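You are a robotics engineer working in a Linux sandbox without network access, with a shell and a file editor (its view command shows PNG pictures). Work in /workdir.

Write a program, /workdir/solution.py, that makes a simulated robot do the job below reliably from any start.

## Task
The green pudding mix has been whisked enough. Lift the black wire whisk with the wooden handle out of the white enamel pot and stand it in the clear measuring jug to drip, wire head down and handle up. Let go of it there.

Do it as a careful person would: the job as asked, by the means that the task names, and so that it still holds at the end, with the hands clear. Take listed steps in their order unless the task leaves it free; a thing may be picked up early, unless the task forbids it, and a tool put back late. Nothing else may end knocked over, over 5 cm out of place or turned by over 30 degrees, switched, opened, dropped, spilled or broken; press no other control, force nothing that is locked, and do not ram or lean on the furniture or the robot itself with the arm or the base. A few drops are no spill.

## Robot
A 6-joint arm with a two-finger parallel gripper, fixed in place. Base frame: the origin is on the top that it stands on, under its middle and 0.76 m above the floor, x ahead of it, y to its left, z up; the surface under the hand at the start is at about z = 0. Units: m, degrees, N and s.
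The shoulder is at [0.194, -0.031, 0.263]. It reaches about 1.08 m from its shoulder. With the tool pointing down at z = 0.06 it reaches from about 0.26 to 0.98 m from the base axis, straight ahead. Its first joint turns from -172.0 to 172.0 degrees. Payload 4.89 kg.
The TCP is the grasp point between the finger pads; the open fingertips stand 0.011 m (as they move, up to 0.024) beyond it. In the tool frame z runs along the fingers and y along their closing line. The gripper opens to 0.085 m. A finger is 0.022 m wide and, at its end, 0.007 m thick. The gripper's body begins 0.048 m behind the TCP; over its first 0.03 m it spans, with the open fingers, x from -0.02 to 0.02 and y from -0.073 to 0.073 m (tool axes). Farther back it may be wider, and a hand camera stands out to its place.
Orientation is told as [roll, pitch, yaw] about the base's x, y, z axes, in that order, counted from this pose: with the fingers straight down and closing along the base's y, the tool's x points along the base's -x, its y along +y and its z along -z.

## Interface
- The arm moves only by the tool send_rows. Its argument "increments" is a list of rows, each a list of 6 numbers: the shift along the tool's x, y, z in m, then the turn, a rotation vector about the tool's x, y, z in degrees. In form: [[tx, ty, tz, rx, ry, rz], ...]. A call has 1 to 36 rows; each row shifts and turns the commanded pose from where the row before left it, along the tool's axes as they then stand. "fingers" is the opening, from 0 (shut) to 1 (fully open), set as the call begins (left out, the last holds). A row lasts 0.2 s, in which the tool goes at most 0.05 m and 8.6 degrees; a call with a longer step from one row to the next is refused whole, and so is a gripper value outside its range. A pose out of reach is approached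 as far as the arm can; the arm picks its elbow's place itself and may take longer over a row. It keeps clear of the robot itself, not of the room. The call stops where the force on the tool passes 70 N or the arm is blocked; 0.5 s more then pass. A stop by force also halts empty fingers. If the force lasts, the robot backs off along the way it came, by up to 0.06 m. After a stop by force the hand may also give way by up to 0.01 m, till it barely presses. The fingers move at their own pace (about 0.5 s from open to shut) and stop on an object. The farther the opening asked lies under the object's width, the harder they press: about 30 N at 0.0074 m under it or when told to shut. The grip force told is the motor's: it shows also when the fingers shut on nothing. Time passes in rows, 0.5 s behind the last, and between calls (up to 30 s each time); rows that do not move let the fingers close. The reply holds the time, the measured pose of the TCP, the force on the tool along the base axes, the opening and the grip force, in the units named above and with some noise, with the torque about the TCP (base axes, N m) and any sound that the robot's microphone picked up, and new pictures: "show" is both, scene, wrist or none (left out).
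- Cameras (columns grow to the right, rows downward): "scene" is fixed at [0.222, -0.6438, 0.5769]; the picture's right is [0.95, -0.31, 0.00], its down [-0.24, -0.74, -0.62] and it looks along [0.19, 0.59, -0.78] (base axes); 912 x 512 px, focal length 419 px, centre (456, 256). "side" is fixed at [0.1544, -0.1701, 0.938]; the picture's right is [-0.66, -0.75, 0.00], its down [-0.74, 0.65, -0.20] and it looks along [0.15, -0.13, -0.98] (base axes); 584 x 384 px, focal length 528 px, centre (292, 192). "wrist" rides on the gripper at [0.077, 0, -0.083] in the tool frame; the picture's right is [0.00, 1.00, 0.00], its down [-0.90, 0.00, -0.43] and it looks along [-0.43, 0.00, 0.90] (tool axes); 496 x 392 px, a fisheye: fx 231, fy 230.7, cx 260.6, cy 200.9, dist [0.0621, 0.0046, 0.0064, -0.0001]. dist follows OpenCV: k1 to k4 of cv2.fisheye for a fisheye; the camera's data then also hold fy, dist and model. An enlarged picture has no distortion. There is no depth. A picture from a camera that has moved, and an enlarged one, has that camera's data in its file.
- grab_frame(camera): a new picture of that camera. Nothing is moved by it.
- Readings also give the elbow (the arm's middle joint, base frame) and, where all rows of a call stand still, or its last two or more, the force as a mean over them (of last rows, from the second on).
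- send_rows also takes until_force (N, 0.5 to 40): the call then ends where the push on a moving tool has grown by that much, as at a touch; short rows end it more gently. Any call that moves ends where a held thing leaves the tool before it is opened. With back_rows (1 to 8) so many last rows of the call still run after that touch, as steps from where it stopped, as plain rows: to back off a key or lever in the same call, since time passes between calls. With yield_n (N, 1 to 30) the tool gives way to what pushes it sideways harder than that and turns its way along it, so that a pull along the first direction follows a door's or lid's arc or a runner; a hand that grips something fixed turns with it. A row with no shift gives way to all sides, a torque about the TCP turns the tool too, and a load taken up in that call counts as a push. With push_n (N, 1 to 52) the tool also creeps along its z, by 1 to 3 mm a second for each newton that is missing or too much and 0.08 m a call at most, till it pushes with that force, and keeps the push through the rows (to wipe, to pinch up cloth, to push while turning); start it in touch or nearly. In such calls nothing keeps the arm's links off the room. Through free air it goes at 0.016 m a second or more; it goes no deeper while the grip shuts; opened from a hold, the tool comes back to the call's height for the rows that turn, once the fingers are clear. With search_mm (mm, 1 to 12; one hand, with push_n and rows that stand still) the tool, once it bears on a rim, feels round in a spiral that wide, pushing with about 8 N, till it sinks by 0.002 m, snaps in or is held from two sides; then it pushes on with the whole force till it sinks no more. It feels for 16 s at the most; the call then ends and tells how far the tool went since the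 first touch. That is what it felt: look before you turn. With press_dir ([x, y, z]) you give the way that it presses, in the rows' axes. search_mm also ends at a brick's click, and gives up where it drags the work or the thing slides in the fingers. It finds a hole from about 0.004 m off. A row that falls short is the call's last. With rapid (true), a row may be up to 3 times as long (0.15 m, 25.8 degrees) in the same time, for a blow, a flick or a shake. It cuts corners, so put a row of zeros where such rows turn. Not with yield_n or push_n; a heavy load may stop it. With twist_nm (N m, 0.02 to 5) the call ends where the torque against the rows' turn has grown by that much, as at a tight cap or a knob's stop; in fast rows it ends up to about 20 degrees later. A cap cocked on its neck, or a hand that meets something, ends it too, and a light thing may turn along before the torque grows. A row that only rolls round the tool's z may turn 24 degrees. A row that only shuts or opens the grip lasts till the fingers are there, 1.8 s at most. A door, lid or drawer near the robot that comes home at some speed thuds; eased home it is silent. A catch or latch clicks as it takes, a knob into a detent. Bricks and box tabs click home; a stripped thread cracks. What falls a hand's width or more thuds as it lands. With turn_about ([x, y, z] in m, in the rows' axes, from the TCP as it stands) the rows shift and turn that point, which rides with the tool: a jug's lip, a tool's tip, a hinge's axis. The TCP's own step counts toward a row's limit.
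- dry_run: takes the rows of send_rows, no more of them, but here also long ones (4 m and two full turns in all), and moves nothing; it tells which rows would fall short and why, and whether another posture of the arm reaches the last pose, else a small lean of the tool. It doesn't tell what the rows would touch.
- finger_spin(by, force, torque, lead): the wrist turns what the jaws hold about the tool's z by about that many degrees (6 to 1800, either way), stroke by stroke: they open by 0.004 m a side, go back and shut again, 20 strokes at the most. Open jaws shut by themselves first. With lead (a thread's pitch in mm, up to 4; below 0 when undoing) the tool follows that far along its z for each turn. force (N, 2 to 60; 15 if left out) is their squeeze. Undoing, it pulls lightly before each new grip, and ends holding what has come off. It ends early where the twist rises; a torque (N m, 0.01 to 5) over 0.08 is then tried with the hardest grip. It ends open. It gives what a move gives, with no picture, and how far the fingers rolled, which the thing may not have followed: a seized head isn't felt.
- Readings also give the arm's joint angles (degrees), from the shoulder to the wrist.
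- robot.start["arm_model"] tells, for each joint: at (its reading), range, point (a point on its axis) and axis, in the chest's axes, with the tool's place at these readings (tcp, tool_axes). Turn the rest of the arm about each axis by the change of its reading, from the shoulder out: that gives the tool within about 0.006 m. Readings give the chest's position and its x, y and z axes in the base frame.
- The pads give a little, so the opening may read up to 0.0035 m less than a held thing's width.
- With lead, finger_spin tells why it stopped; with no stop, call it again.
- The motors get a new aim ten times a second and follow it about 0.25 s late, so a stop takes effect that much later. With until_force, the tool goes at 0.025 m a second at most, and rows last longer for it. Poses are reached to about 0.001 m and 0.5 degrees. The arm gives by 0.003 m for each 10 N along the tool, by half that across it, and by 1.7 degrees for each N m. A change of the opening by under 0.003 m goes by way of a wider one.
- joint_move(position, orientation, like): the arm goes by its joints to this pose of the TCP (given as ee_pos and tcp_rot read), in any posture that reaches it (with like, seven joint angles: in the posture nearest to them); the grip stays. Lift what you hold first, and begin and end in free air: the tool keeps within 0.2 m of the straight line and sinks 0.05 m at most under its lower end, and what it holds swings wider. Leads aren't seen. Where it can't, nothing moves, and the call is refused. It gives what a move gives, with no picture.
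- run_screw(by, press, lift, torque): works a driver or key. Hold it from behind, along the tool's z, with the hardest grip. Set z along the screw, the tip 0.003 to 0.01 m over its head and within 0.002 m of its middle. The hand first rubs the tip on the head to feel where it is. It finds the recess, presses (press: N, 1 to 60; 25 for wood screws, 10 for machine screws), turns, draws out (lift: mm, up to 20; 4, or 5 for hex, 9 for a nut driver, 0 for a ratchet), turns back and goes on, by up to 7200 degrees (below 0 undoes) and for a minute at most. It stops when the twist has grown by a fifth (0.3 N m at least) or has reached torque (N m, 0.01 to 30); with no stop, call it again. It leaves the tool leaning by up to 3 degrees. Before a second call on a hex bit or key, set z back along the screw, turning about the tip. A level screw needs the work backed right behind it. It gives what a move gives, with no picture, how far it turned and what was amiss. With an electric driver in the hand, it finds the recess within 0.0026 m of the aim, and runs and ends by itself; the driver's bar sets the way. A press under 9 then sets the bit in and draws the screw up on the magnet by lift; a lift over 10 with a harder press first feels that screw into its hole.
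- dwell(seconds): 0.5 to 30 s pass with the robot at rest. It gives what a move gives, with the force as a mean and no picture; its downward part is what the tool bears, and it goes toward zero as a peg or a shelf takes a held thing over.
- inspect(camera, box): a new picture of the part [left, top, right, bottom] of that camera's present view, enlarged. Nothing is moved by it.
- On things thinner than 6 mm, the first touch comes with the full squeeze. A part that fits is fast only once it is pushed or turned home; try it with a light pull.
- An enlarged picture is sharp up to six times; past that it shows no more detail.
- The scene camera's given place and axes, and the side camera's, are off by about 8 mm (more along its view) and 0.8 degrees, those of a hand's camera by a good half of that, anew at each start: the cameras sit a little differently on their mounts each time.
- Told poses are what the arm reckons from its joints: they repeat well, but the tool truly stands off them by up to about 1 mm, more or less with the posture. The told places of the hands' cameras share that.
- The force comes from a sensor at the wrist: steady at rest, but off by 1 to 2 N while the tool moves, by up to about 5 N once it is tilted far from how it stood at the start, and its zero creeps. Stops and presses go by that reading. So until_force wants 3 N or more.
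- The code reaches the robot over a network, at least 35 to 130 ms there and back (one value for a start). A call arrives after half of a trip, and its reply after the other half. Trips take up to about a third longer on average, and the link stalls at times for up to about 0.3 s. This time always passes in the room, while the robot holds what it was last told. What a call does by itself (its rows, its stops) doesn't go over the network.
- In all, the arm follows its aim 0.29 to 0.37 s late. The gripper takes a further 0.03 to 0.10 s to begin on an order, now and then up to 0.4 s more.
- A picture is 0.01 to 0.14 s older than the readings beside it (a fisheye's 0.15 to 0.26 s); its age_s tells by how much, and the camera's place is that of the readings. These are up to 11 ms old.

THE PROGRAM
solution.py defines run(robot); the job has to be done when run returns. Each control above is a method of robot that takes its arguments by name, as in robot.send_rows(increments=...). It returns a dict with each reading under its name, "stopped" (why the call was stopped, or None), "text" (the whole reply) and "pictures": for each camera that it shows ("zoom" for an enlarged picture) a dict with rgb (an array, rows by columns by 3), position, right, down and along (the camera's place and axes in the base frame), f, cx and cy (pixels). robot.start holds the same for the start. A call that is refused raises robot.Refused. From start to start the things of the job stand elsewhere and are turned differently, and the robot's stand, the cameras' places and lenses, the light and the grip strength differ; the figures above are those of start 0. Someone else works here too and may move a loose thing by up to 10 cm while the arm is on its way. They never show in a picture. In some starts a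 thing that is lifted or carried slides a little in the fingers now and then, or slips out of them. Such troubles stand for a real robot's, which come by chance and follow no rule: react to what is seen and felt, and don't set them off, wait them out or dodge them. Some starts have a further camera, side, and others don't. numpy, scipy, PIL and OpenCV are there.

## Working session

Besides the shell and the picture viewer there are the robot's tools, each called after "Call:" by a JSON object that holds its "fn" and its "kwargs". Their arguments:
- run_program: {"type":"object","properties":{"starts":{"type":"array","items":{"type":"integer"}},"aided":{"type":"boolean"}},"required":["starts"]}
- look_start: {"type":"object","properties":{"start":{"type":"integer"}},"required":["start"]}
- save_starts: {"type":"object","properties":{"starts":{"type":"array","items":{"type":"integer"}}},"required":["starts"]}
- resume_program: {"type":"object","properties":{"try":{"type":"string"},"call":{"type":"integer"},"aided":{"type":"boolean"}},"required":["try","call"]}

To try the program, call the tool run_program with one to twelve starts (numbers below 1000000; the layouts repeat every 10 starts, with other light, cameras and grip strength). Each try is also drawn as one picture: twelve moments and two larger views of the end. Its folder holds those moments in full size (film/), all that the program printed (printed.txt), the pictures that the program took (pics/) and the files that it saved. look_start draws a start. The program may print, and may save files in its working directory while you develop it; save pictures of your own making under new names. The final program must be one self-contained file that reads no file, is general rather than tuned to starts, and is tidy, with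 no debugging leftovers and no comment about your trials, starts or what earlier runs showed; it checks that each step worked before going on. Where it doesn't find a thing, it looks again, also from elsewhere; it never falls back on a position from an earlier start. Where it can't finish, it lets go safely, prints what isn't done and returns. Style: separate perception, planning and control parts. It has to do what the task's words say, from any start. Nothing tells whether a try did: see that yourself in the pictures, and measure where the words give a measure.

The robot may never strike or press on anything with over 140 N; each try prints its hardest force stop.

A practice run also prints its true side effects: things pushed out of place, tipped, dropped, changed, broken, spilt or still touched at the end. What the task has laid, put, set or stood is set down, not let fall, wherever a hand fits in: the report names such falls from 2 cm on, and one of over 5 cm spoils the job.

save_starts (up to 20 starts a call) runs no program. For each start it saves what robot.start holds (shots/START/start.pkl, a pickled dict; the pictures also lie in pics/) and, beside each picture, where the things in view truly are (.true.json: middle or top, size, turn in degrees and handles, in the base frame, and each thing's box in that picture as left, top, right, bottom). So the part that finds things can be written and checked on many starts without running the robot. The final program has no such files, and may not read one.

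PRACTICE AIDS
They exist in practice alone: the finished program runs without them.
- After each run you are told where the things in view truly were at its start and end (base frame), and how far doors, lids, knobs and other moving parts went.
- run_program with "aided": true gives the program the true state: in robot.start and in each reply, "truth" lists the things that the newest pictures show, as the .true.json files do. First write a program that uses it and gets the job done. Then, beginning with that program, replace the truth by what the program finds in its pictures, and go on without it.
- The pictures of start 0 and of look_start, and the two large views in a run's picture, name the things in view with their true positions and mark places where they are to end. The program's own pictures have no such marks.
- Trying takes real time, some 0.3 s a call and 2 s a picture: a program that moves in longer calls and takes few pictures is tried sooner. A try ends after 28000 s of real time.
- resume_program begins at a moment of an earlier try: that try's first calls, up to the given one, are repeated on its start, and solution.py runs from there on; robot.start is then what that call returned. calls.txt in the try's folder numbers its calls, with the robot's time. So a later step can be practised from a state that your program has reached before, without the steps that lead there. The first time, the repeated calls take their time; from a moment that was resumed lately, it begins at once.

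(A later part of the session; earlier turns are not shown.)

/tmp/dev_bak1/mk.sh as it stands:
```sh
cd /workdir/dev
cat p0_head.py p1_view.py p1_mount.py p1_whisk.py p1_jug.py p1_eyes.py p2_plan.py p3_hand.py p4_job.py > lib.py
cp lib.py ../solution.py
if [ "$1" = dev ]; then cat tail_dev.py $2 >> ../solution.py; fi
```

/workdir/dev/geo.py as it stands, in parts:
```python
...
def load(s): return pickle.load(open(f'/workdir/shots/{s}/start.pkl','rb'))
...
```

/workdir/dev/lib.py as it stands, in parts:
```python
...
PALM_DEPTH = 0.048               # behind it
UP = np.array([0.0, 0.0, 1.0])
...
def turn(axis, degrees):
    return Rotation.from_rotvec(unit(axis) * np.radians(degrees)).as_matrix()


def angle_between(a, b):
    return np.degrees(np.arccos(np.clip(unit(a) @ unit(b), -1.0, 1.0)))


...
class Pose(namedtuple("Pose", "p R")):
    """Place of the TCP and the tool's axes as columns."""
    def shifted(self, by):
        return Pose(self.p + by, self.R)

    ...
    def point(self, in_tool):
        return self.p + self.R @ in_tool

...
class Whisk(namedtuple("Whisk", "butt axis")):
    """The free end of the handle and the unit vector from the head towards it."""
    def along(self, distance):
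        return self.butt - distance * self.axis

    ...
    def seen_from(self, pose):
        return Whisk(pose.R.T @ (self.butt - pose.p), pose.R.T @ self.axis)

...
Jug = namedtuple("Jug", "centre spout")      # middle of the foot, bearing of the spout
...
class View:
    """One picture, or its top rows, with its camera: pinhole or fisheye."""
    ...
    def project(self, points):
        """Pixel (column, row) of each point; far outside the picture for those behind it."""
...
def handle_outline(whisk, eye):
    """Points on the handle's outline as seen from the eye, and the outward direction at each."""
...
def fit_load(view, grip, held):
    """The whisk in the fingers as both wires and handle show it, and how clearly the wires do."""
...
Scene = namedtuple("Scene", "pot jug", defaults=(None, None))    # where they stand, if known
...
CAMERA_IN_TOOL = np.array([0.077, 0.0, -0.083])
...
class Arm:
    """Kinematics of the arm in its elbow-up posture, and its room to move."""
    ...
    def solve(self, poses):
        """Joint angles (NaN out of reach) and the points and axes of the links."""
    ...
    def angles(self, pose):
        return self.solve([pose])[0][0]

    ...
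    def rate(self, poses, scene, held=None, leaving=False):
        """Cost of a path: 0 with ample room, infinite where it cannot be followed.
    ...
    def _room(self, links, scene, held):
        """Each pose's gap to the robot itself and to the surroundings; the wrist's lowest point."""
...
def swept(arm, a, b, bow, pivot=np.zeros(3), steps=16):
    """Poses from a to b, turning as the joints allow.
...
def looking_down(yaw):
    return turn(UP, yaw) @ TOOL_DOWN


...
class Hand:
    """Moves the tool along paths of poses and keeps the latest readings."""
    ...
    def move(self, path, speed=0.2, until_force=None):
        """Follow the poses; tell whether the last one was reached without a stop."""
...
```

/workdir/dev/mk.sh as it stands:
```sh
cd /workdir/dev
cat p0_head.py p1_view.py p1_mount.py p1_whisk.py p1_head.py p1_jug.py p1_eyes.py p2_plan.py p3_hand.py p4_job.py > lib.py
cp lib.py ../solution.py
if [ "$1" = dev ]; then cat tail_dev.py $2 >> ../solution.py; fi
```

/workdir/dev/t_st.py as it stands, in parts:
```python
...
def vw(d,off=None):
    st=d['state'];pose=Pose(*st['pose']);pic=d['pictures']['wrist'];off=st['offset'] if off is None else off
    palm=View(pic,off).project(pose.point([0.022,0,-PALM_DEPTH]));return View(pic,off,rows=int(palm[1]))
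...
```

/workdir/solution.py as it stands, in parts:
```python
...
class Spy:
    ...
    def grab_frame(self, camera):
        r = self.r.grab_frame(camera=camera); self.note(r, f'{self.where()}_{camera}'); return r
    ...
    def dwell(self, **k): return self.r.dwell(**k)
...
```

View /workdir/runs/024_start938/film.png

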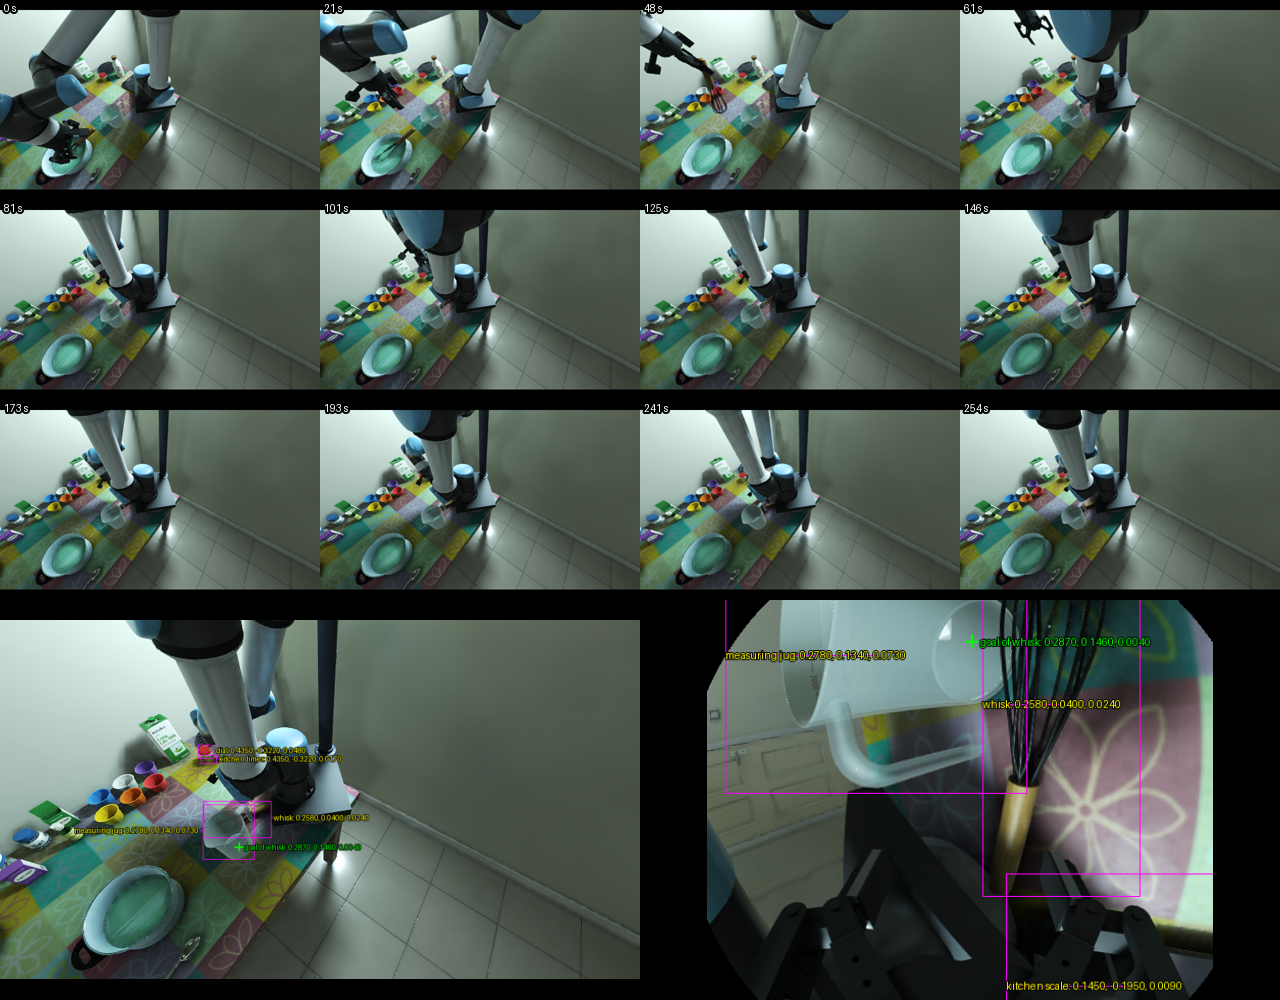

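```bash
cd /workdir; sed -n '20,175p' runs/024_start938/dev.log | grep -v "move find\|move rise\|mount_off\|locate_jug\|sight_jug\|move approach" | cut -c1-215
```

```text
  move pick_up 1 t 36.8 [0.4062, 0.2393, 0.1266] F [-1.2, -1.0, 1.2] gap 0.052  
  move pick_up 3 t 38.3 [0.4061, 0.2394, 0.1267] F [-1.5, -0.2, 2.1] gap 0.0244  
  move pick_up 19 t 42.9 [0.4841, 0.2379, 0.4288] F [0.7, -0.3, -1.5] gap 0.0244  
09 fit_load 0.9s clarity 0.13
09 held_whisk 0.9s ([-20.6, 0.5, -28.9], 'slant 35.1', 'tip', [153.3, -0.2, 218.0], ('elev 55.1', [-0.6, -0.7, -5.4]))
09 plan_placing 0.2s Placing(yaw=-135, lean_to=-135, first_lean=np.float64(17.567449304606654), stand_off=array([ 0.10958142, -0.00958713,  0.        ]))
  move bring_to_jug 11 t 51.0 [0.3637, 0.0868, 0.4405] F [0.8, -0.4, 0.5] gap 0.0 dropped 
PRINT Setback: the whisk is not in the fingers.
12 sight_whisk 0.4s ('elev 75.3', [2.6, -27.5, 126.8], ([0.283, 0.007, 0.024], -136.0, 13))
14 survey_whisk 1.6s (('elev -12.6', [-2.7, -3.2, 17.8], ([0.283, 0.007, 0.024], -136.0, 13)), 'agree 0.60')
16 track_whisk 0.2s (('elev -12.5', [6.3, -11.6, 17.6], ([0.283, 0.007, 0.024], -136.0, 13)), 'agree 0.63')
  move pick_up 3 t 83.0 [0.2752, -0.0843, 0.1106] F [1.0, 1.8, 0.1] gap 0.0524  
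  move pick_up 6 t 84.9 [0.2679, -0.081, 0.0954] F [1.3, 1.8, -0.2] gap 0.0524  
  move pick_up 14 t 88.5 [0.244, -0.0425, 0.042] F [0.0, 1.4, 0.6] gap 0.0524  
19 track_whisk 0.2s (('elev -12.5', [9.2, -7.1, 17.6], ([0.283, 0.007, 0.024], -136.0, 13)), 'agree 0.60')
  move pick_up 2 t 91.1 [0.2479, -0.0393, 0.0418] F [0.2, 1.6, 0.3] gap 0.0524  
  move pick_up 3 t 92.4 [0.2489, -0.0414, 0.0458] F [0.5, 0.9, 0.7] gap 0.0 stopped in row 2: the force on the tool passed its limit at 70 N (the readings are from after the stop); the commanded pose is now the meas
PRINT Setback: the whisk is not in the fingers.
22 sight_whisk 0.4s ('elev -2.5', [1.3, 1.3, 3.5], ([0.276, 0.014, 0.024], -139.0, 7))
24 survey_whisk 1.5s (('elev -11.6', [1.5, -6.0, 16.0], ([0.276, 0.014, 0.024], -139.0, 7)), 'agree 0.72')
26 track_whisk 0.1s (('elev -11.7', [5.0, -11.9, 16.0], ([0.276, 0.014, 0.024], -139.0, 7)), 'agree 0.80')
  move pick_up 3 t 128.9 [0.2636, -0.078, 0.11] F [0.3, 2.6, 0.4] gap 0.0524  
  move pick_up 6 t 130.9 [0.255, -0.0716, 0.0953] F [0.2, 1.3, -0.3] gap 0.0524  
  move pick_up 14 t 134.4 [0.2333, -0.0322, 0.0417] F [0.4, 1.5, 0.3] gap 0.0524  
29 track_whisk 0.2s (('elev -11.7', [8.1, -6.5, 16.0], ([0.276, 0.014, 0.024], -139.0, 7)), 'agree 0.49')
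  move pick_up 2 t 137.0 [0.2372, -0.0279, 0.0416] F [-0.7, 1.9, 0.1] gap 0.0524  
  move pick_up 3 t 138.5 [0.2386, -0.0309, 0.0453] F [0.2, 1.5, 1.2] gap 0.0 stopped in row 3: the force on the tool passed its limit at 70 N (the readings are from after the stop); the commanded pose is now the mea
PRINT Setback: the whisk is not in the fingers.
32 sight_whisk 0.4s ('elev -31.0', [18.0, -12.3, 68.8], ([0.271, 0.021, 0.024], -145.0, 4))
34 survey_whisk 1.5s (('elev -11.7', [0.1, -6.0, 14.0], ([0.271, 0.021, 0.024], -145.0, 4)), 'agree 0.77')
36 track_whisk 0.2s (('elev -11.7', [6.6, -9.3, 14.0], ([0.271, 0.021, 0.024], -145.0, 4)), 'agree 0.48')
  move pick_up 3 t 175.2 [0.2612, -0.059, 0.11] F [0.5, 2.2, 0.8] gap 0.052  
  move pick_up 6 t 177.1 [0.2545, -0.0517, 0.0947] F [0.7, 1.7, 0.0] gap 0.052  
  move pick_up 14 t 180.6 [0.2266, -0.017, 0.04] F [0.5, 1.7, -0.2] gap 0.052  
39 track_whisk 0.2s (('elev -11.7', [13.8, -8.0, 13.9], ([0.271, 0.021, 0.024], -145.0, 4)), 'agree 0.33')
  move pick_up 2 t 183.2 [0.2307, -0.012, 0.0399] F [1.1, 1.8, 0.0] gap 0.052  
  move pick_up 3 t 184.7 [0.2308, -0.0123, 0.0407] F [0.0, 2.1, 3.7] gap 0.022  
  move pick_up 18 t 186.1 [0.2307, -0.0114, 0.0574] F [0.8, 2.3, 0.6] gap 0.0 stopped in row 4: the held thing left the tool; the commanded pose is now the measured one 
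PRINT Setback: the whisk is not in the fingers.
42 sight_whisk 0.5s ('elev -36.6', [-5.2, -30.2, 75.7], ([0.263, 0.031, 0.024], -151.0, 4))
44 survey_whisk 1.5s (('elev -13.8', [0.9, -6.2, 15.7], ([0.263, 0.031, 0.024], -151.0, 4)), 'agree 0.67')
46 track_whisk 0.2s (('elev -13.8', [6.6, -10.9, 15.7], ([0.263, 0.031, 0.024], -151.0, 4)), 'agree 0.65')
  move pick_up 3 t 229.2 [0.2422, -0.0485, 0.1112] F [0.2, 2.7, 0.7] gap 0.0524  
  move pick_up 6 t 231.1 [0.2361, -0.04, 0.0947] F [-0.1, 2.2, 0.5] gap 0.0524  
  move pick_up 14 t 234.6 [0.2154, -0.0018, 0.0406] F [0.4, 2.1, -0.1] gap 0.0524  
49 track_whisk 0.2s (('elev -13.8', [10.8, -10.8, 15.7], ([0.263, 0.031, 0.024], -151.0, 4)), 'agree 0.50')
  move pick_up 1 t 237.1 [0.2181, 0.0007, 0.0407] F [-0.1, 1.9, 0.0] gap 0.0524  
  move pick_up 3 t 238.6 [0.2196, -0.0032, 0.046] F [2.2, -8.6, 24.4] gap 0.0  
PRINT Setback: the whisk is not in the fingers.
52 sight_whisk 0.4s ('elev -30.4', [-5.5, -33.4, 52.8], ([0.258, 0.04, 0.024], -156.0, 4))
PRINT Setback: the hand was stopped on its way.
55 sight_whisk 0.4s ('elev -32.1', [-4.1, -33.8, 56.3], ([0.258, 0.04, 0.024], -156.0, 4))
PRINT Setback: the hand was stopped on its way.
  move give_up 14 t 253.2 [0.2185, 0.001, 0.1074] F [0.0, 1.6, 1.0] gap 0.0852 stopped in row 1: the arm was blocked (arm near the robot's body); the commanded pose is now the measured one 
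  move give_up 14 t 253.9 [0.2185, 0.001, 0.1074] F [-0.1, 1.9, 1.0] gap 0.0852 stopped in row 1: the arm was blocked (arm near the robot's body); the commanded pose is now the measured one 
PRINT Not done: the whisk has not been stood in the jug.
```

View /workdir/runs/024_start415/film.png

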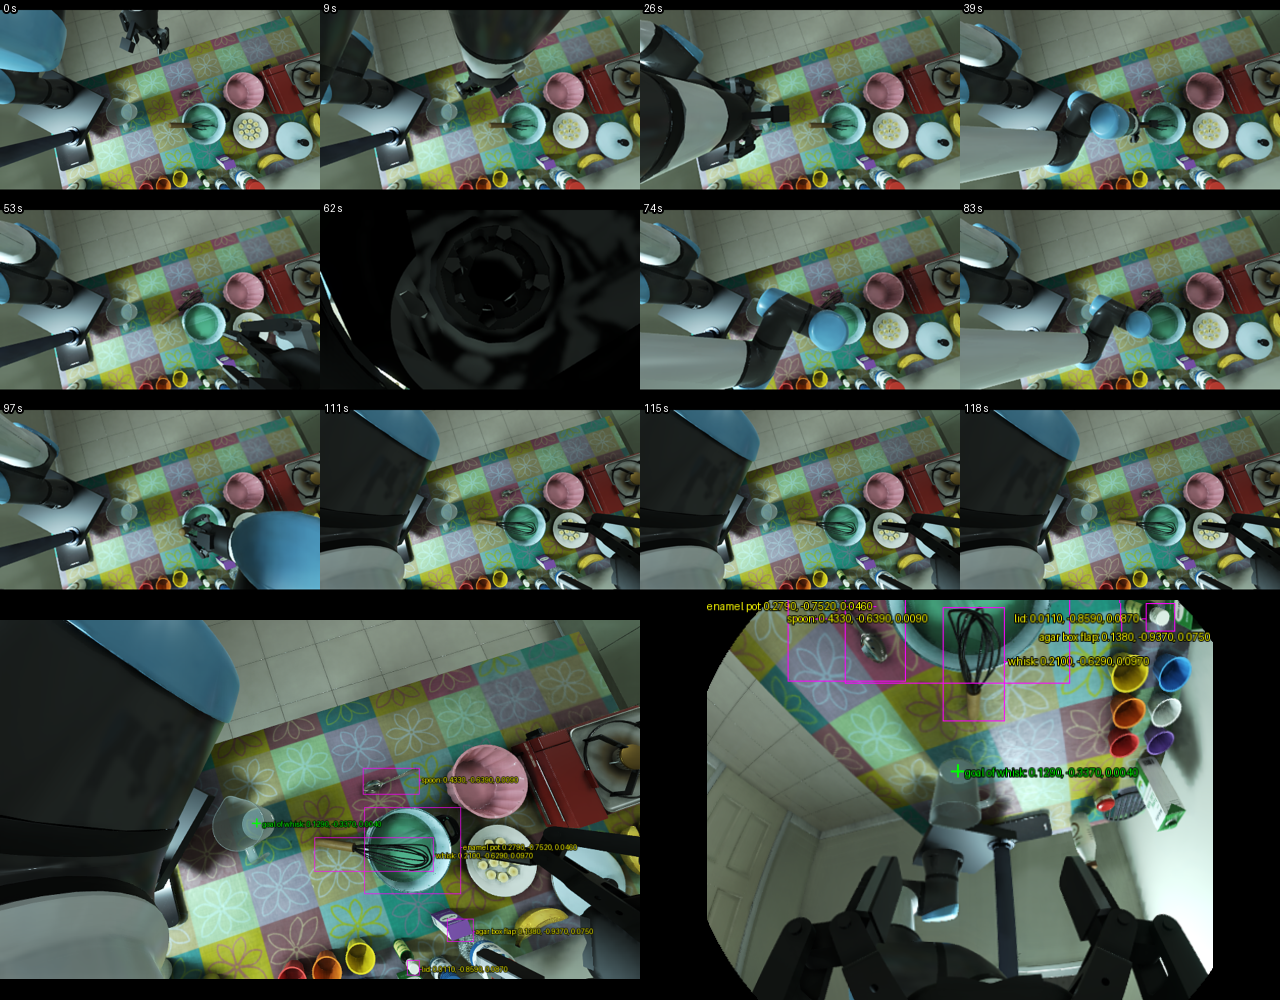

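```bash
cd /workdir; sed -n '22,80p' runs/024_start415/dev.log | grep -v "move find\|move rise\|mount_off\|locate_jug\|sight_jug\|move approach" | cut -c1-200; echo; sed -n '20,70p' runs/024_start953/dev.log | grep -v "move find\|move rise\|mount_off\|locate_jug\|sight_jug" | cut -c1-200; python3 - <<'EOF'
import pickle,glob
last={}
for f in sorted(glob.glob('/workdir/runs/024_start953/*.pkl')):
    d=pickle.load(open(f,'rb'))
    for t in d.get('truth') or []:
        if 'cup' in t['name']:
            k=t.get('label') or t['name']; c=t['centre']
            if k in last and max(abs(a-b) for a,b in zip(c,last[k]))>0.003: print(f[-30:],k,last[k],c)
            last[k]=c
EOF
```

```text
  move pick_up 1 t 41.0 [0.1953, -0.6038, 0.1255] F [-1.0, -0.3, 1.2] gap 0.0519  
  move pick_up 3 t 42.4 [0.1953, -0.6038, 0.1255] F [-0.7, 0.1, 1.5] gap 0.0244  
  move pick_up 18 t 49.4 [0.213, -0.6473, 0.4075] F [-0.2, 0.4, 0.1] gap 0.0 dropped 
PRINT Setback: the whisk is not in the fingers.
13 sight_whisk 0.7s ('elev 47.4', [-4.2, 5.1, 99.6], ([0.293, -0.61, 0.021], 153.0, 157))
15 survey_whisk 1.3s (('elev -4.6', [-0.6, 3.6, 0.8], ([0.293, -0.61, 0.021], 153.0, 157)), 'agree 0.54')
17 track_whisk 0.2s (('elev -4.7', [-4.0, 0.7, 0.7], ([0.293, -0.61, 0.021], 153.0, 157)), 'agree 0.57')
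  move pick_up 3 t 77.5 [0.2127, -0.5681, 0.1161] F [-0.2, 0.1, 0.5] gap 0.0524  
  move pick_up 6 t 79.4 [0.2103, -0.5684, 0.0963] F [-0.3, -0.2, 0.5] gap 0.0524  
  move pick_up 14 t 82.8 [0.2101, -0.5685, 0.0267] F [-0.6, 0.2, 0.8] gap 0.0524  
20 track_whisk 0.2s (('elev -4.6', [-4.3, 1.1, 0.7], ([0.293, -0.61, 0.021], 153.0, 157)), 'agree 0.65')
  move pick_up 1 t 85.0 [0.209, -0.5688, 0.0267] F [0.0, 0.4, 0.0] gap 0.0524  
  move pick_up 3 t 86.7 [0.2091, -0.5687, 0.0267] F [0.5, 0.9, 0.8] gap 0.0244  
  move pick_up 20 t 91.4 [0.229, -0.577, 0.3462] F [0.1, -0.9, -0.1] gap 0.0244  
20 plan_placing 0.0s None
  move bring_to_jug 13 t 94.6 [0.2043, -0.6271, 0.266] F [-0.1, 0.1, -1.1] gap 0.0244  
  move bring_to_jug 28 t 97.2 [0.2039, -0.6263, 0.227] F [0.3, 0.7, -0.2] gap 0.0244 stopped in row 10: the force on the tool changed by as much as was asked; the commanded pose now lies on the row's 
  move bring_to_jug 3 t 98.6 [0.2044, -0.6272, 0.2272] F [0.1, -0.1, -0.5] gap 0.04  
  move bring_to_jug 3 t 100.1 [0.2044, -0.6272, 0.2272] F [0.3, 0.1, -0.8] gap 0.0853  
  move bring_to_jug 13 t 103.3 [0.2251, -0.6758, 0.3233] F [0.4, -0.7, -0.9] gap 0.0853  
PRINT Setback: the grip did not suit the jug, so the whisk is back in the pot.
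23 sight_whisk 0.6s ('elev 61.0', [-2.6, 18.5, 43.6], ([0.21, -0.629, 0.097], 113.0, 120))
PRINT Setback: the whisk is not to be seen.
26 sight_whisk 0.5s ('elev 61.0', [-2.9, 19.4, 43.8], ([0.21, -0.629, 0.097], 113.0, 120))
PRINT Setback: the whisk is not to be seen.
29 sight_whisk 0.4s ('elev 61.0', [-2.6, 18.5, 43.6], ([0.21, -0.629, 0.097], 113.0, 120))
PRINT Setback: the whisk is not to be seen.
32 sight_whisk 0.5s ('elev 62.4', [-3.2, 20.7, 42.6], ([0.21, -0.629, 0.097], 113.0, 120))
PRINT Setback: the whisk is not to be seen.
35 sight_whisk 0.7s ('elev 61.0', [-2.7, 18.5, 43.7], ([0.21, -0.629, 0.097], 113.0, 120))
PRINT Setback: the whisk is not to be seen.
PRINT Not done: the whisk has not been stood in the jug.

10 track_whisk 0.2s (('elev 23.2', [0.2, 3.0, -2.1], ([0.448, 0.013, 0.083], -67.0, 25)), 'agree 0.87')
  move pick_up 1 t 36.5 [0.487, -0.0807, 0.1262] F [1.2, -0.1, 0.3] gap 0.052  
  move pick_up 3 t 38.1 [0.4869, -0.0808, 0.1263] F [1.0, -0.4, 0.2] gap 0.0244  
  move pick_up 19 t 44.3 [0.4731, -0.0461, 0.3273] F [0.5, -0.5, -0.5] gap 0.0 dropped 
PRINT Setback: the whisk is not in the fingers.
13 sight_whisk 0.6s ('elev -5.3', [-5.3, 5.9, 6.4], ([0.624, 0.001, 0.017], -107.0, 125))
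15 survey_whisk 1.8s (('elev -4.6', [-1.7, 1.2, 1.6], ([0.624, 0.001, 0.017], -107.0, 125)), 'agree 0.57')
  move approach_whisk 16 t 71.1 [0.6097, -0.0396, 0.1173] F [-0.3, 0.3, 0.8] gap 0.0852  
17 track_whisk 0.2s (('elev -4.7', [-2.6, -3.9, 1.7], ([0.624, 0.001, 0.017], -107.0, 125)), 'agree 0.81')
  move pick_up 3 t 74.1 [0.6097, -0.0396, 0.1174] F [-0.1, 0.2, 0.4] gap 0.0524  
  move pick_up 6 t 76.0 [0.6072, -0.0472, 0.0979] F [-0.3, -0.1, 0.4] gap 0.0524  
  move pick_up 14 t 79.6 [0.6035, -0.0599, 0.0288] F [-0.4, 0.1, 0.0] gap 0.0524  
18 track_whisk 0.1s (('elev -4.7', [-0.5, 1.2, 1.7], ([0.624, 0.001, 0.017], -107.0, 125)), 'agree 0.67')
  move pick_up 2 t 82.0 [0.6058, -0.0549, 0.0286] F [-0.2, -0.5, 0.3] gap 0.0524  
  move pick_up 3 t 83.6 [0.6058, -0.0548, 0.0289] F [-0.1, -0.3, -0.4] gap 0.0244  
  move pick_up 19 t 88.1 [0.6122, -0.0347, 0.3376] F [-0.8, -0.4, -1.9] gap 0.0244  
18 plan_placing 0.0s None
  move bring_to_jug 13 t 91.5 [0.4661, -0.0284, 0.2587] F [-0.8, -0.2, -2.1] gap 0.0244  
  move bring_to_jug 28 t 98.2 [0.4663, -0.0287, 0.12] F [-1.1, -2.3, 0.0] gap 0.0244 stopped in row 28: the force on the tool changed by as much as was asked; the commanded pose now lies on the row's 
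  move bring_to_jug 3 t 99.7 [0.4659, -0.0278, 0.1195] F [-1.5, 0.1, -1.6] gap 0.0404  
  move bring_to_jug 3 t 101.4 [0.4659, -0.0278, 0.1195] F [-1.5, 0.2, -1.2] gap 0.0852  
  move bring_to_jug 13 t 104.7 [0.4403, 0.0352, 0.2065] F [-1.3, 0.1, -1.8] gap 0.0852  
PRINT Setback: the grip did not suit the jug, so the whisk is back in the pot.
21 sight_whisk 0.5s ('elev 24.3', [-3.1, -4.2, 4.6], ([0.446, 0.013, 0.079], -67.0, 100))
23 survey_whisk 1.2s (('elev 23.6', [-4.1, 1.1, 0.7], ([0.446, 0.013, 0.079], -67.0, 100)), 'agree 0.95')
  move approach_whisk 11 t 126.8 [0.5021, -0.1294, 0.1995] F [1.0, 0.0, 0.3] gap 0.0852  
25 track_whisk 0.1s (('elev 23.4', [-2.8, 3.1, 1.0], ([0.446, 0.013, 0.079], -67.0, 100)), 'agree 0.87')
  move pick_up 3 t 130.4 [0.5021, -0.1294, 0.1997] F [1.0, -0.4, 0.2] gap 0.0524  
  move pick_up 6 t 132.4 [0.4968, -0.118, 0.1831] F [1.4, 0.1, 0.6] gap 0.0524  
  move pick_up 14 t 135.9 [0.4826, -0.0805, 0.1257] F [1.8, -0.5, -0.1] gap 0.0524  
28 track_whisk 0.1s (('elev 23.5', [-2.7, 2.9, 0.9], ([0.446, 0.013, 0.079], -67.0, 100)), 'agree 0.84')
  move pick_up 1 t 138.4 [0.4826, -0.0805, 0.1258] F [1.5, -0.8, 0.5] gap 0.0524  
  move pick_up 3 t 139.9 [0.4826, -0.0805, 0.1257] F [1.7, -0.3, 0.3] gap 0.0244  
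  move pick_up 20 t 144.7 [0.4498, -0.0006, 0.441] F [0.3, -0.4, -1.2] gap 0.0244  
art953/14_find_whisk_wrist.pkl red pudding cup [0.679, 0.13, 0.023] [0.732, 0.119, 0.023]
```

```bash
cd /workdir/dev; sh mk.sh; cat > t_stuck.py <<'EOF'
import pickle, glob, numpy as np
from lib import *
np.set_printoptions(precision=3,suppress=True,linewidth=200)
d='/workdir/runs/024_start415/'
start=pickle.load(open(d+'00_start.pkl','rb')); arm=Arm(start)
f=pickle.load(open(glob.glob(d+'21_*')[0],'rb')); st=f['state']; here=Pose(*st['pose'])
print(arm.angles(here), arm.low, arm.high)
q,L=arm.solve([here]); print(arm._room(L,Scene(),None))
sc=Scene(np.array([0.284,-0.75,0]),Jug(*st['jug']))
for yaw in (113, 60, 0, -60, -120,180):
    R=looking_down(yaw); goal=Pose(np.array([0.2,-0.6,0.52])-R@CAMERA_IN_TOOL,R)
    path=swept(arm,here,goal,0.0); q,L=arm.solve(path); b,s,_=arm._room(L,sc,None)
    print(yaw,arm.rate([goal],sc),arm.rate(path,sc,leaving=True)); 
    if yaw in (113,0): print(np.c_[q,b,s][::2].round(2))
EOF
python3 t_stuck.py; cd ..; grep -h "force on the tool changed" runs/01[0-9]_*/dev.log runs/02[2-4]*/dev.log | awk '{print $2, $3, $(NF-18), $(NF-17), $(NF-16)}' | grep -o "^[a-z_]* [0-9]*" | sort | uniq -c | sort -rn | head -20;  grep -n "bring_to_jug 28\|bring_to_jug 13" runs/024_start415/dev.log | head -3; grep -n "" runs/024_start415/calls.txt | sed -n '45,56p' | cut -c1-260
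```

```text
[-84.473  53.595  17.965  43.434  98.193 165.43 ] [-170.  -95.    2.  -66. -170. -175.] [170. 112. 164. 273. 170. 175.]
(array([0.091]), array([0.373]), np.float64(0.545214656967034))
113 0.0 0.45949604621704276
[[-84.47  53.6   17.96  43.43  98.19 165.43   0.09   0.28]
 [-85.31  43.72  34.85  53.94  97.09 164.22   0.09   0.29]
 [-86.18  36.55  45.98  61.4   96.03 162.97   0.08   0.3 ]
 [-87.1   30.34  54.96  67.68  94.99 161.69   0.06   0.31]
 [-88.07  24.66  62.68  73.25  93.98 160.37   0.05   0.32]
 [-89.1   19.31  69.57  78.3   92.98 158.98   0.05   0.32]
 [-90.19  14.17  75.81  82.94  92.   157.53   0.06   0.32]
 [-91.37   9.17  81.56  87.21  91.01 155.99   0.06   0.31]
 [-92.64   4.28  86.88  91.15  90.   154.36   0.07   0.31]]
60 0.0 0.43850927888451624
0 0.0 0.43850927888451624
[[-84.47  53.6   17.96  43.43  98.19 165.43   0.09   0.28]
 [-84.22  46.66  29.61  51.66  97.18 134.45   0.09   0.28]
 [-83.95  41.32  37.92  58.15  96.16 103.48   0.09   0.29]
 [-83.69  36.7   44.79  63.91  95.13  72.51   0.09   0.29]
 [-83.41  32.49  50.79  69.22  94.11  41.54   0.07   0.3 ]
 [-83.14  28.59  56.2   74.25  93.08  10.58   0.07   0.31]
 [-82.85  24.91  61.18  79.06  92.05 -20.37   0.06   0.32]
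 [-82.56  21.43  65.81  83.72  91.03 -51.32   0.06   0.33]
 [-82.26  18.1   70.15  88.25  90.   -82.26   0.06   0.34]]
-60 0.0 0.43850927888451624
-120 0.35739782880999915 0.7959071076945154
180 0.041047372114124826 0.7562048893194768
     88 lower_into_jug 19
     17 bring_to_jug 28
      5 bring_to_jug 29
      4 pick_up 14
      3 give_up 30
      1 lower_into_jug 26
      1 give_up 28
48:  move bring_to_jug 13 t 94.6 [0.2043, -0.6271, 0.266] F [-0.1, 0.1, -1.1] gap 0.0244  
49:  move bring_to_jug 28 t 97.2 [0.2039, -0.6263, 0.227] F [0.3, 0.7, -0.2] gap 0.0244 stopped in row 10: the force on the tool changed by as much as was asked; the commanded pose now lies on the row's line, as far along as the tool got 
52:  move bring_to_jug 13 t 103.3 [0.2251, -0.6758, 0.3233] F [0.4, -0.7, -0.9] gap 0.0853  
45:45 70.0 s dwell
46:46 70.0 s grab_frame
47:47 74.0 s send_rows
48:48 75.1 s dwell
49:49 75.1 s grab_frame
50:50 75.4 s grab_frame
51:51 75.5 s grab_frame
52:52 77.5 s send_rows
53:53 79.4 s send_rows
54:54 82.8 s send_rows
55:55 83.9 s dwell
56:56 83.9 s grab_frame
```

```bash
cd /workdir/dev; sed -n '53,75p' ../runs/024_start415/dev.log | cut -c1-200; cat >> t_stuck.py <<'EOF'
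f=pickle.load(open(glob.glob(d+'24_*')[0],'rb')); st=f['state']; here=Pose(*st['pose'])
print(here.p, arm.angles(here), f.get('joint angles'))
import re
print([l for l in f['text'].split('\n') if 'joint' in l])
EOF
python3 t_stuck.py | tail -2; cd ..;  grep -h "bring_to_jug 2[89].*changed\|give_up.*changed" runs/01[0-9]_*/dev.log runs/02[2-4]*/dev.log | cut -c1-130
```

```text
PRINT Setback: the grip did not suit the jug, so the whisk is back in the pot.
  move rise 6 t 105.2 [0.2257, -0.6762, 0.3801] F [0.6, -0.5, -0.7] gap 0.0853  
23 sight_whisk 0.6s ('elev 61.0', [-2.6, 18.5, 43.6], ([0.21, -0.629, 0.097], 113.0, 120))
  move find_whisk 6 t 108.9 [0.2247, -0.675, 0.4084] F [0.5, 0.0, -0.5] gap 0.0853  
PRINT Setback: the whisk is not to be seen.
26 sight_whisk 0.5s ('elev 61.0', [-2.9, 19.4, 43.8], ([0.21, -0.629, 0.097], 113.0, 120))
PRINT Setback: the whisk is not to be seen.
29 sight_whisk 0.4s ('elev 61.0', [-2.6, 18.5, 43.6], ([0.21, -0.629, 0.097], 113.0, 120))
PRINT Setback: the whisk is not to be seen.
32 sight_whisk 0.5s ('elev 62.4', [-3.2, 20.7, 42.6], ([0.21, -0.629, 0.097], 113.0, 120))
PRINT Setback: the whisk is not to be seen.
35 sight_whisk 0.7s ('elev 61.0', [-2.7, 18.5, 43.7], ([0.21, -0.629, 0.097], 113.0, 120))
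PRINT Setback: the whisk is not to be seen.
PRINT Not done: the whisk has not been stood in the jug.
[ 0.225 -0.675  0.408] [-84.529     nan     nan     nan  98.214 165.323] None
[]
  move bring_to_jug 28 t 103.6 [0.1791, -0.5279, 0.1683] F [0.0, -0.4, -0.5] gap 0.0244 stopped in row 19: the force on the tool c
  move bring_to_jug 28 t 161.8 [0.1767, -0.5275, 0.1062] F [-0.3, -0.2, 1.6] gap 0.024 stopped in row 28: the force on the tool ch
  move bring_to_jug 28 t 98.4 [0.626, 0.1882, 0.1808] F [1.3, -0.1, -0.9] gap 0.0243 stopped in row 18: the force on the tool chan
  move bring_to_jug 28 t 124.3 [0.1895, 0.3594, 0.1281] F [-0.4, 0.0, 0.0] gap 0.0244 stopped in row 28: the force on the tool cha
  move bring_to_jug 29 t 81.7 [0.4701, -0.0301, 0.1987] F [0.0, 1.1, -0.5] gap 0.0243 stopped in row 15: the force on the tool cha
  move give_up 30 t 87.6 [0.4117, -0.0081, 0.1415] F [-0.7, -0.2, -0.4] gap 0.0245 stopped in row 14: the force on the tool change
  move bring_to_jug 28 t 81.4 [0.4641, 0.2212, 0.1373] F [-0.2, -0.3, -0.3] gap 0.0243 stopped in row 28: the force on the tool ch
  move bring_to_jug 28 t 93.1 [0.3027, -0.1155, 0.1548] F [-2.2, 1.7, 0.4] gap 0.0244 stopped in row 24: the force on the tool cha
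  move give_up 30 t 93.0 [0.4101, 0.1591, 0.1952] F [-0.9, -0.4, 0.4] gap 0.024 stopped in row 28: the force on the tool changed b
  move bring_to_jug 29 t 99.5 [0.4914, 0.1746, 0.1414] F [-0.5, -0.7, 0.2] gap 0.0243 stopped in row 29: the force on the tool cha
  move bring_to_jug 28 t 130.0 [0.4786, 0.1903, 0.1364] F [-0.4, -0.8, -1.7] gap 0.0243 stopped in row 28: the force on the tool c
  move give_up 30 t 96.9 [0.5045, -0.1314, 0.1941] F [1.2, 1.3, -0.4] gap 0.024 stopped in row 28: the force on the tool changed b
  move bring_to_jug 28 t 101.3 [0.4578, 0.2142, 0.1396] F [-1.0, 0.5, -0.2] gap 0.0245 stopped in row 28: the force on the tool ch
  move bring_to_jug 29 t 110.8 [0.3052, -0.1153, 0.1919] F [-2.2, 1.5, 0.9] gap 0.0244 stopped in row 16: the force on the tool ch
  move bring_to_jug 29 t 98.1 [0.4706, -0.0351, 0.1357] F [0.9, 1.7, -0.3] gap 0.024 stopped in row 24: the force on the tool chan
  move bring_to_jug 28 t 105.4 [0.2995, -0.6226, 0.1971] F [1.1, 2.3, -1.7] gap 0.0244 stopped in row 17: the force on the tool ch
  move give_up 28 t 224.0 [0.1935, -0.6007, 0.1629] F [-1.9, 2.7, 0.9] gap 0.0244 stopped in row 23: the force on the tool changed
  move bring_to_jug 28 t 115.2 [0.6482, 0.153, 0.1209] F [-2.7, 1.0, -0.5] gap 0.0242 stopped in row 27: the force on the tool cha
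  move bring_to_jug 28 t 116.2 [0.5035, 0.1886, 0.2072] F [-1.4, 1.4, 0.8] gap 0.0242 stopped in row 10: the force on the tool cha
  move bring_to_jug 28 t 189.6 [0.5072, 0.1872, 0.1445] F [-1.5, 1.5, -0.2] gap 0.0242 stopped in row 22: the force on the tool ch
  move bring_to_jug 28 t 265.2 [0.505, 0.1875, 0.1338] F [-1.3, 1.0, -0.2] gap 0.0242 stopped in row 25: the force on the tool cha
  move bring_to_jug 28 t 97.2 [0.2039, -0.6263, 0.227] F [0.3, 0.7, -0.2] gap 0.0244 stopped in row 10: the force on the tool chan
  move bring_to_jug 28 t 102.6 [0.1955, -0.5118, 0.165] F [0.8, -1.0, -1.1] gap 0.024 stopped in row 18: the force on the tool cha
  move bring_to_jug 29 t 106.1 [0.2958, -0.1401, 0.1466] F [0.6, -1.7, 1.0] gap 0.0243 stopped in row 28: the force on the tool ch
  move bring_to_jug 28 t 98.2 [0.4663, -0.0287, 0.12] F [-1.1, -2.3, 0.0] gap 0.0244 stopped in row 28: the force on the tool chan
  move bring_to_jug 28 t 117.7 [0.6449, 0.153, 0.1773] F [0.0, -0.7, -1.4] gap 0.024 stopped in row 16: the force on the tool chan
```

```bash
cd /workdir/dev; grep " 97.2 s\| 94.6 s" ../runs/024_start415/calls.txt; cat > x_look.py <<'EOF'


def run(robot):
    hand = Hand(robot)
    def show(tag):
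        r = robot.grab_frame(camera="wrist")
        d = robot.dwell(seconds=0.5)
        print(tag, d["ee_pos"], d["wrist_force"], [(t["centre"], t["yaw"], t["tilt"], t["size"]) for t in r["truth"] if t["name"] == "whisk"])
    show("stop")
    for i in range(4):
        print(hand.move([hand.aim.shifted(-0.03 * UP)], 0.025, until_force=3.0), hand.reading["wrist_force"])
        show(i)
EOF
cat lib.py x_look.py > ../solution.py; cd ..; grep -h "lower_into_jug 19.*changed" runs/01[0-9]_*/dev.log runs/02[2-4]*/dev.log | grep -o "in row [0-9]*" | sort | uniq -c
```

```text
60 94.6 s send_rows
61 97.2 s send_rows
     13 in row 13
     39 in row 14
     34 in row 15
      2 in row 16
```

Call:
{"fn": "resume_program", "kwargs": {"try": "024_start415", "call": 61, "aided": true}}

```text
start 415: the program ran to its end; ended at 107 s after 14 calls; force stops 0; side effects: whisk is still touched; whisk was dropped, not set down; picture: runs/025_start415/film.png
truly, at the start (base frame, m): whisk middle [0.234, -0.695, 0.083], turned 113.0 degrees; jug top [0.129, -0.337, 0.004], turned -130.0 degrees; measuring jug middle [0.12, -0.348, 0.073], turned -130.0 degrees; spoon middle [0.433, -0.638, 0.009], turned 138.0 degrees
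truly, at the end (base frame, m): whisk middle [0.222, -0.662, 0.135], turned 113.0 degrees; jug top [0.129, -0.337, 0.004], turned -130.0 degrees; enamel pot middle [0.279, -0.752, 0.046], turned 139.0 degrees; spoon middle [0.433, -0.639, 0.009], turned 137.0 degrees; lid middle [0.011, -0.859, 0.087], turned 147.0 degrees; measuring jug middle [0.12, -0.348, 0.073], turned -130.0 degrees; agar box flap middle [0.138, -0.937, 0.075], turned to -0.0 degrees (shut 0.0, open 150.0); yellow pudding cup middle [-0.051, -0.758, 0.023], turned 135.0 degrees; pandan essence bottle middle [0.011, -0.859, 0.045], turned 147.0 degrees; box of agar powder middle [0.136, -0.939, 0.038], turned 135.0 degrees; orange pudding cup middle [-0.12, -0.694, 0.023], turned 152.0 degrees; agar box flap middle [-0.068, -0.931, 0.092], turned to 110.0 degrees (shut 0.0, open 150.0); lid middle [0.011, -0.979, 0.064], turned 135.0 degrees; empty agar box middle [-0.053, -0.916, 0.038], turned 135.0 degrees; banana slice middle [0.354, -0.97, 0.008], turned 2.0 degrees; banana slice middle [0.322, -0.984, 0.008], turned -39.0 degrees
truly, parts that move: agar box flap turns from 0 (shut) to 150 (open) degrees: -0 at the start, -0 to -0 on the way, -0 at the end; agar box flap turns from 0 (shut) to 150 (open) degrees: -0 at the start, -0 to -0 on the way, -0 at the end; agar box flap turns from 0 (shut) to 150 (open) degrees: 110 at the start, 110 to 110 on the way, 110 at the end
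stop [0.2039, -0.6263, 0.2272] [0.2, 0.3, -0.8] [([0.222, -0.662, 0.135], 113.0, 107, [0.306, 0.063, 0.061])]
False [0.4, 0.1, -0.4]
0 [0.204, -0.6266, 0.2271] [0.1, -0.1, -1.0] [([0.222, -0.662, 0.135], 113.0, 107, [0.306, 0.063, 0.061])]
False [0.4, -0.1, -0.1]
1 [0.2039, -0.6264, 0.227] [0.3, -0.1, -0.9] [([0.222, -0.662, 0.135], 113.0, 107, [0.306, 0.063, 0.061])]
False [0.3, 0.0, -0.3]
2 [0.2043, -0.6268, 0.2273] [0.1, 1.7, 1.1] [([0.222, -0.662, 0.135], 113.0, 107, [0.306, 0.063, 0.061])]
False [0.2, 0.6, 0.2]
3 [0.2041, -0.6262, 0.227] [1.0, 0.4, 0.2] [([0.222, -0.662, 0.135], 113.0, 107, [0.306, 0.063, 0.061])]
```

```bash
cd /workdir/dev; cat t_st.py | head -30; ls ../runs/025_start415/pics | head; cat > t_sw.py <<'EOF'
from t_st import *
import json
from PIL import Image
d='/workdir/runs/024_start415/'
st=pickle.load(open(glob.glob(d+'21_*')[0],'rb'))['state']
f=sorted(glob.glob('/workdir/runs/025_start415/pics/*wrist.png'))[-1]
pic=json.load(open(f[:-4]+'.json')); pic['rgb']=np.array(Image.open(f).convert('RGB'))
pic={k:(np.array(v) if isinstance(v,list) else v) for k,v in pic.items()}
pose=Pose(np.array([0.2041, -0.6262, 0.227]),st['pose'][1]); held=Whisk(*st['whisk']).seen_from(pose); print(held.slant)
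v=View(pic,st['offset']); palm=v.project(pose.point([0.022,0,-PALM_DEPTH])); v=View(pic,st['offset'],rows=int(palm[1]))
for sw in (0,-40):
    R=turn([0,1,0],sw); w,c=fit_load(v,pose,Whisk(R@held.butt,R@held.axis)); print(sw,c,w.seen_from(pose).slant,w.elevation,w.along(.15))
ims=[pic['rgb']]
d='/workdir/runs/024_start938/'
fs=[pickle.load(open(glob.glob(d+n+'_*')[0],'rb')) for n in ('13','14','15')]
W=Whisk(*fs[2]['state']['whisk'])
for f in fs[:2]:
    v=vw(f); im=cv2.resize(np.clip(v.rgb*1.5,0,255).astype(np.uint8),None,fx=4,fy=4,interpolation=cv2.INTER_CUBIC)
    px=v.project(handle_outline(W,v.position)[0])
    for p in px*4: cv2.circle(im,(int(p[0]),int(p[1])),1,(255,0,0),-1)
    c=(px.mean(0)*4).astype(int); x0=max(c[0]-248,0); y0=max(c[1]-196,0); ims.append(im[y0:y0+392,x0:x0+496])
Image.fromarray(np.hstack([cv2.resize(i,(496,392)) for i in ims])).save('v.png')
EOF
python3 t_sw.py
```

```text
import sys,pickle,glob
import lib
from lib import *
np.set_printoptions(precision=1,suppress=True,linewidth=200)
def vw(d,off=None):
    st=d['state'];pose=Pose(*st['pose']);pic=d['pictures']['wrist'];off=st['offset'] if off is None else off
    palm=View(pic,off).project(pose.point([0.022,0,-PALM_DEPTH]));return View(pic,off,rows=int(palm[1]))
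def pairs(prefix):
    for r in sorted(glob.glob('/workdir/runs/'+prefix+'*')):
        fs=sorted(glob.glob(r+'/*.pkl'),key=lambda f:int(f.split('/')[-1].split('_')[0]))
        fw=[f for f in fs if 'find_whisk_wrist' in f]
        ds=[pickle.load(open(f,'rb')) for f in fw]
        for a,b in zip(ds,ds[1:]):
            if abs(np.linalg.norm(a['state']['pose'][0]-b['state']['pose'][0])-0.07)<0.003:
                nxt=pickle.load(open(fs[fs.index(fw[[id(x) for x in ds].index(id(b))])+1],'rb'))
                off=nxt['state']['offset']
                yield r.split('/')[-1],[vw(a,off),vw(b,off)],Whisk(*a['state']['whisk']),b['known']['whisk']
def truth(t):
    ax=heading(t['yaw'])*np.cos(np.radians(t['tilt']))+UP*np.sin(np.radians(t['tilt']))
    return ax
if __name__=='__main__':
  for name,views,rough,t in pairs(sys.argv[1]):
    out=[]
    for vs in (views,views[:1],views[1:]):
        w,a=fit_handle(vs,rough); out.append('%.1f %s hov %.0f a%.2f'%(w.elevation,1e3*(w.along(.15)-t['centre']),1e3*w.hovering,a))
    print(name,t['tilt'],' | '.join(out))
077_wrist.json
077_wrist.png
080_wrist.json
080_wrist.png
083_wrist.json
083_wrist.png
087_wrist.json
087_wrist.png
090_wrist.json
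090_wrist.png
95.29329480085339
0 0.0769149687860489 81.22505605306503 37.96882176893419 [ 0.2 -0.7  0.2]
-40 0.04640318378283009 49.73019966421521 69.42805152610325 [ 0.2 -0.7  0.1]
```

View /workdir/dev/v.png

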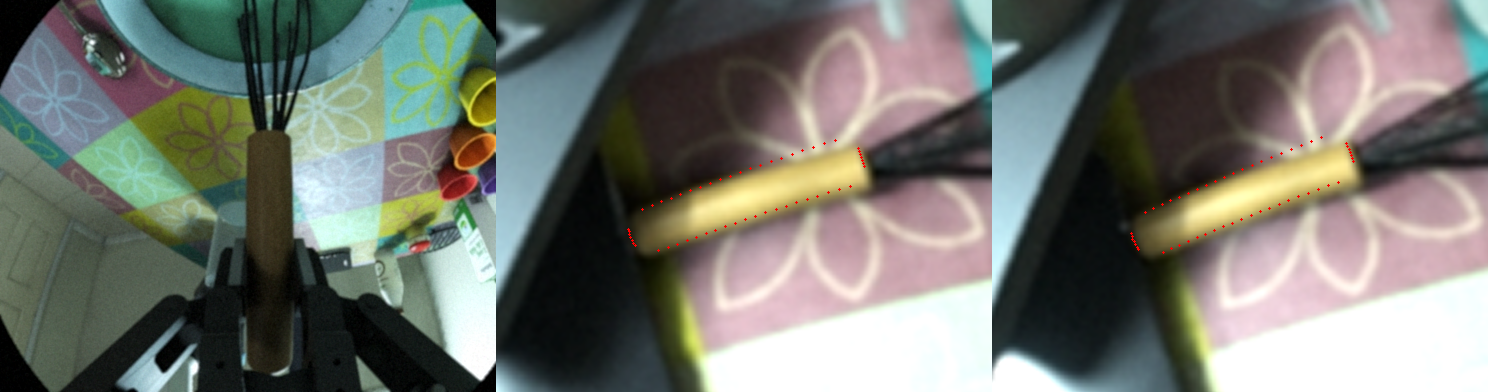

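```bash
cd /workdir/dev; sed -n '55,62p' ../runs/024_start415/calls.txt; cat > x_look.py <<'EOF'


def run(robot):
    hand = Hand(robot)
    def show(tag):
        r = robot.grab_frame(camera="wrist"); r2 = robot.grab_frame(camera="side"); r3 = robot.grab_frame(camera="scene")
        d = robot.dwell(seconds=0.5)
        ts = [t for t in r["truth"] + r2["truth"] + r3["truth"] if t["name"] == "whisk"]
        c = ts and hand.pose.R.T @ (ts[0]["centre"] - hand.pose.p)
        print(tag, d["ee_pos"], d["wrist_force"], d["moment"], ts and (c.round(3), np.degrees(np.arctan2(c[0], c[2])).round(1)), angle_between(hand.pose.R[:, 2], -UP))
    show("now")
    robot.dwell(seconds=5)
    show("later")
EOF
cat lib.py x_look.py > ../solution.py
```

```text
55 83.9 s dwell
56 83.9 s grab_frame
57 85.0 s send_rows
58 86.7 s send_rows
59 91.4 s send_rows
60 94.6 s send_rows
61 97.2 s send_rows
62 98.6 s send_rows
```

Call:
{"fn": "resume_program", "kwargs": {"try": "024_start415", "call": 59, "aided": true}}

```text
start 415: the program ran to its end; ended at 99 s after 9 calls; force stops 0; side effects: whisk is still touched; picture: runs/026_start415/film.png
truly, at the start (base frame, m): whisk middle [0.234, -0.695, 0.083], turned 113.0 degrees; jug top [0.129, -0.337, 0.004], turned -130.0 degrees; measuring jug middle [0.12, -0.348, 0.073], turned -130.0 degrees; spoon middle [0.433, -0.638, 0.009], turned 138.0 degrees
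truly, at the end (base frame, m): whisk middle [0.265, -0.594, 0.254], turned 152.0 degrees; jug top [0.129, -0.337, 0.004], turned -130.0 degrees; enamel pot middle [0.279, -0.752, 0.046], turned 139.0 degrees; measuring jug middle [0.12, -0.348, 0.073], turned -130.0 degrees; spoon middle [0.433, -0.639, 0.009], turned 137.0 degrees; lid middle [0.011, -0.859, 0.087], turned 147.0 degrees
truly, parts that move: agar box flap turns from 0 (shut) to 150 (open) degrees: -0 at the start, -0 to -0 on the way, -0 at the end
now [0.229, -0.577, 0.3463] [0.0, -0.7, -0.5] [0.05, -0.05, -0.04] (array([ 0.079, -0.003,  0.061]), np.float64(52.4)) 28.902529215391898
later [0.229, -0.577, 0.3463] [0.1, -0.3, -0.8] [0.01, -0.01, -0.02] (array([ 0.079, -0.003,  0.062]), np.float64(52.2)) 28.902529215391898
```

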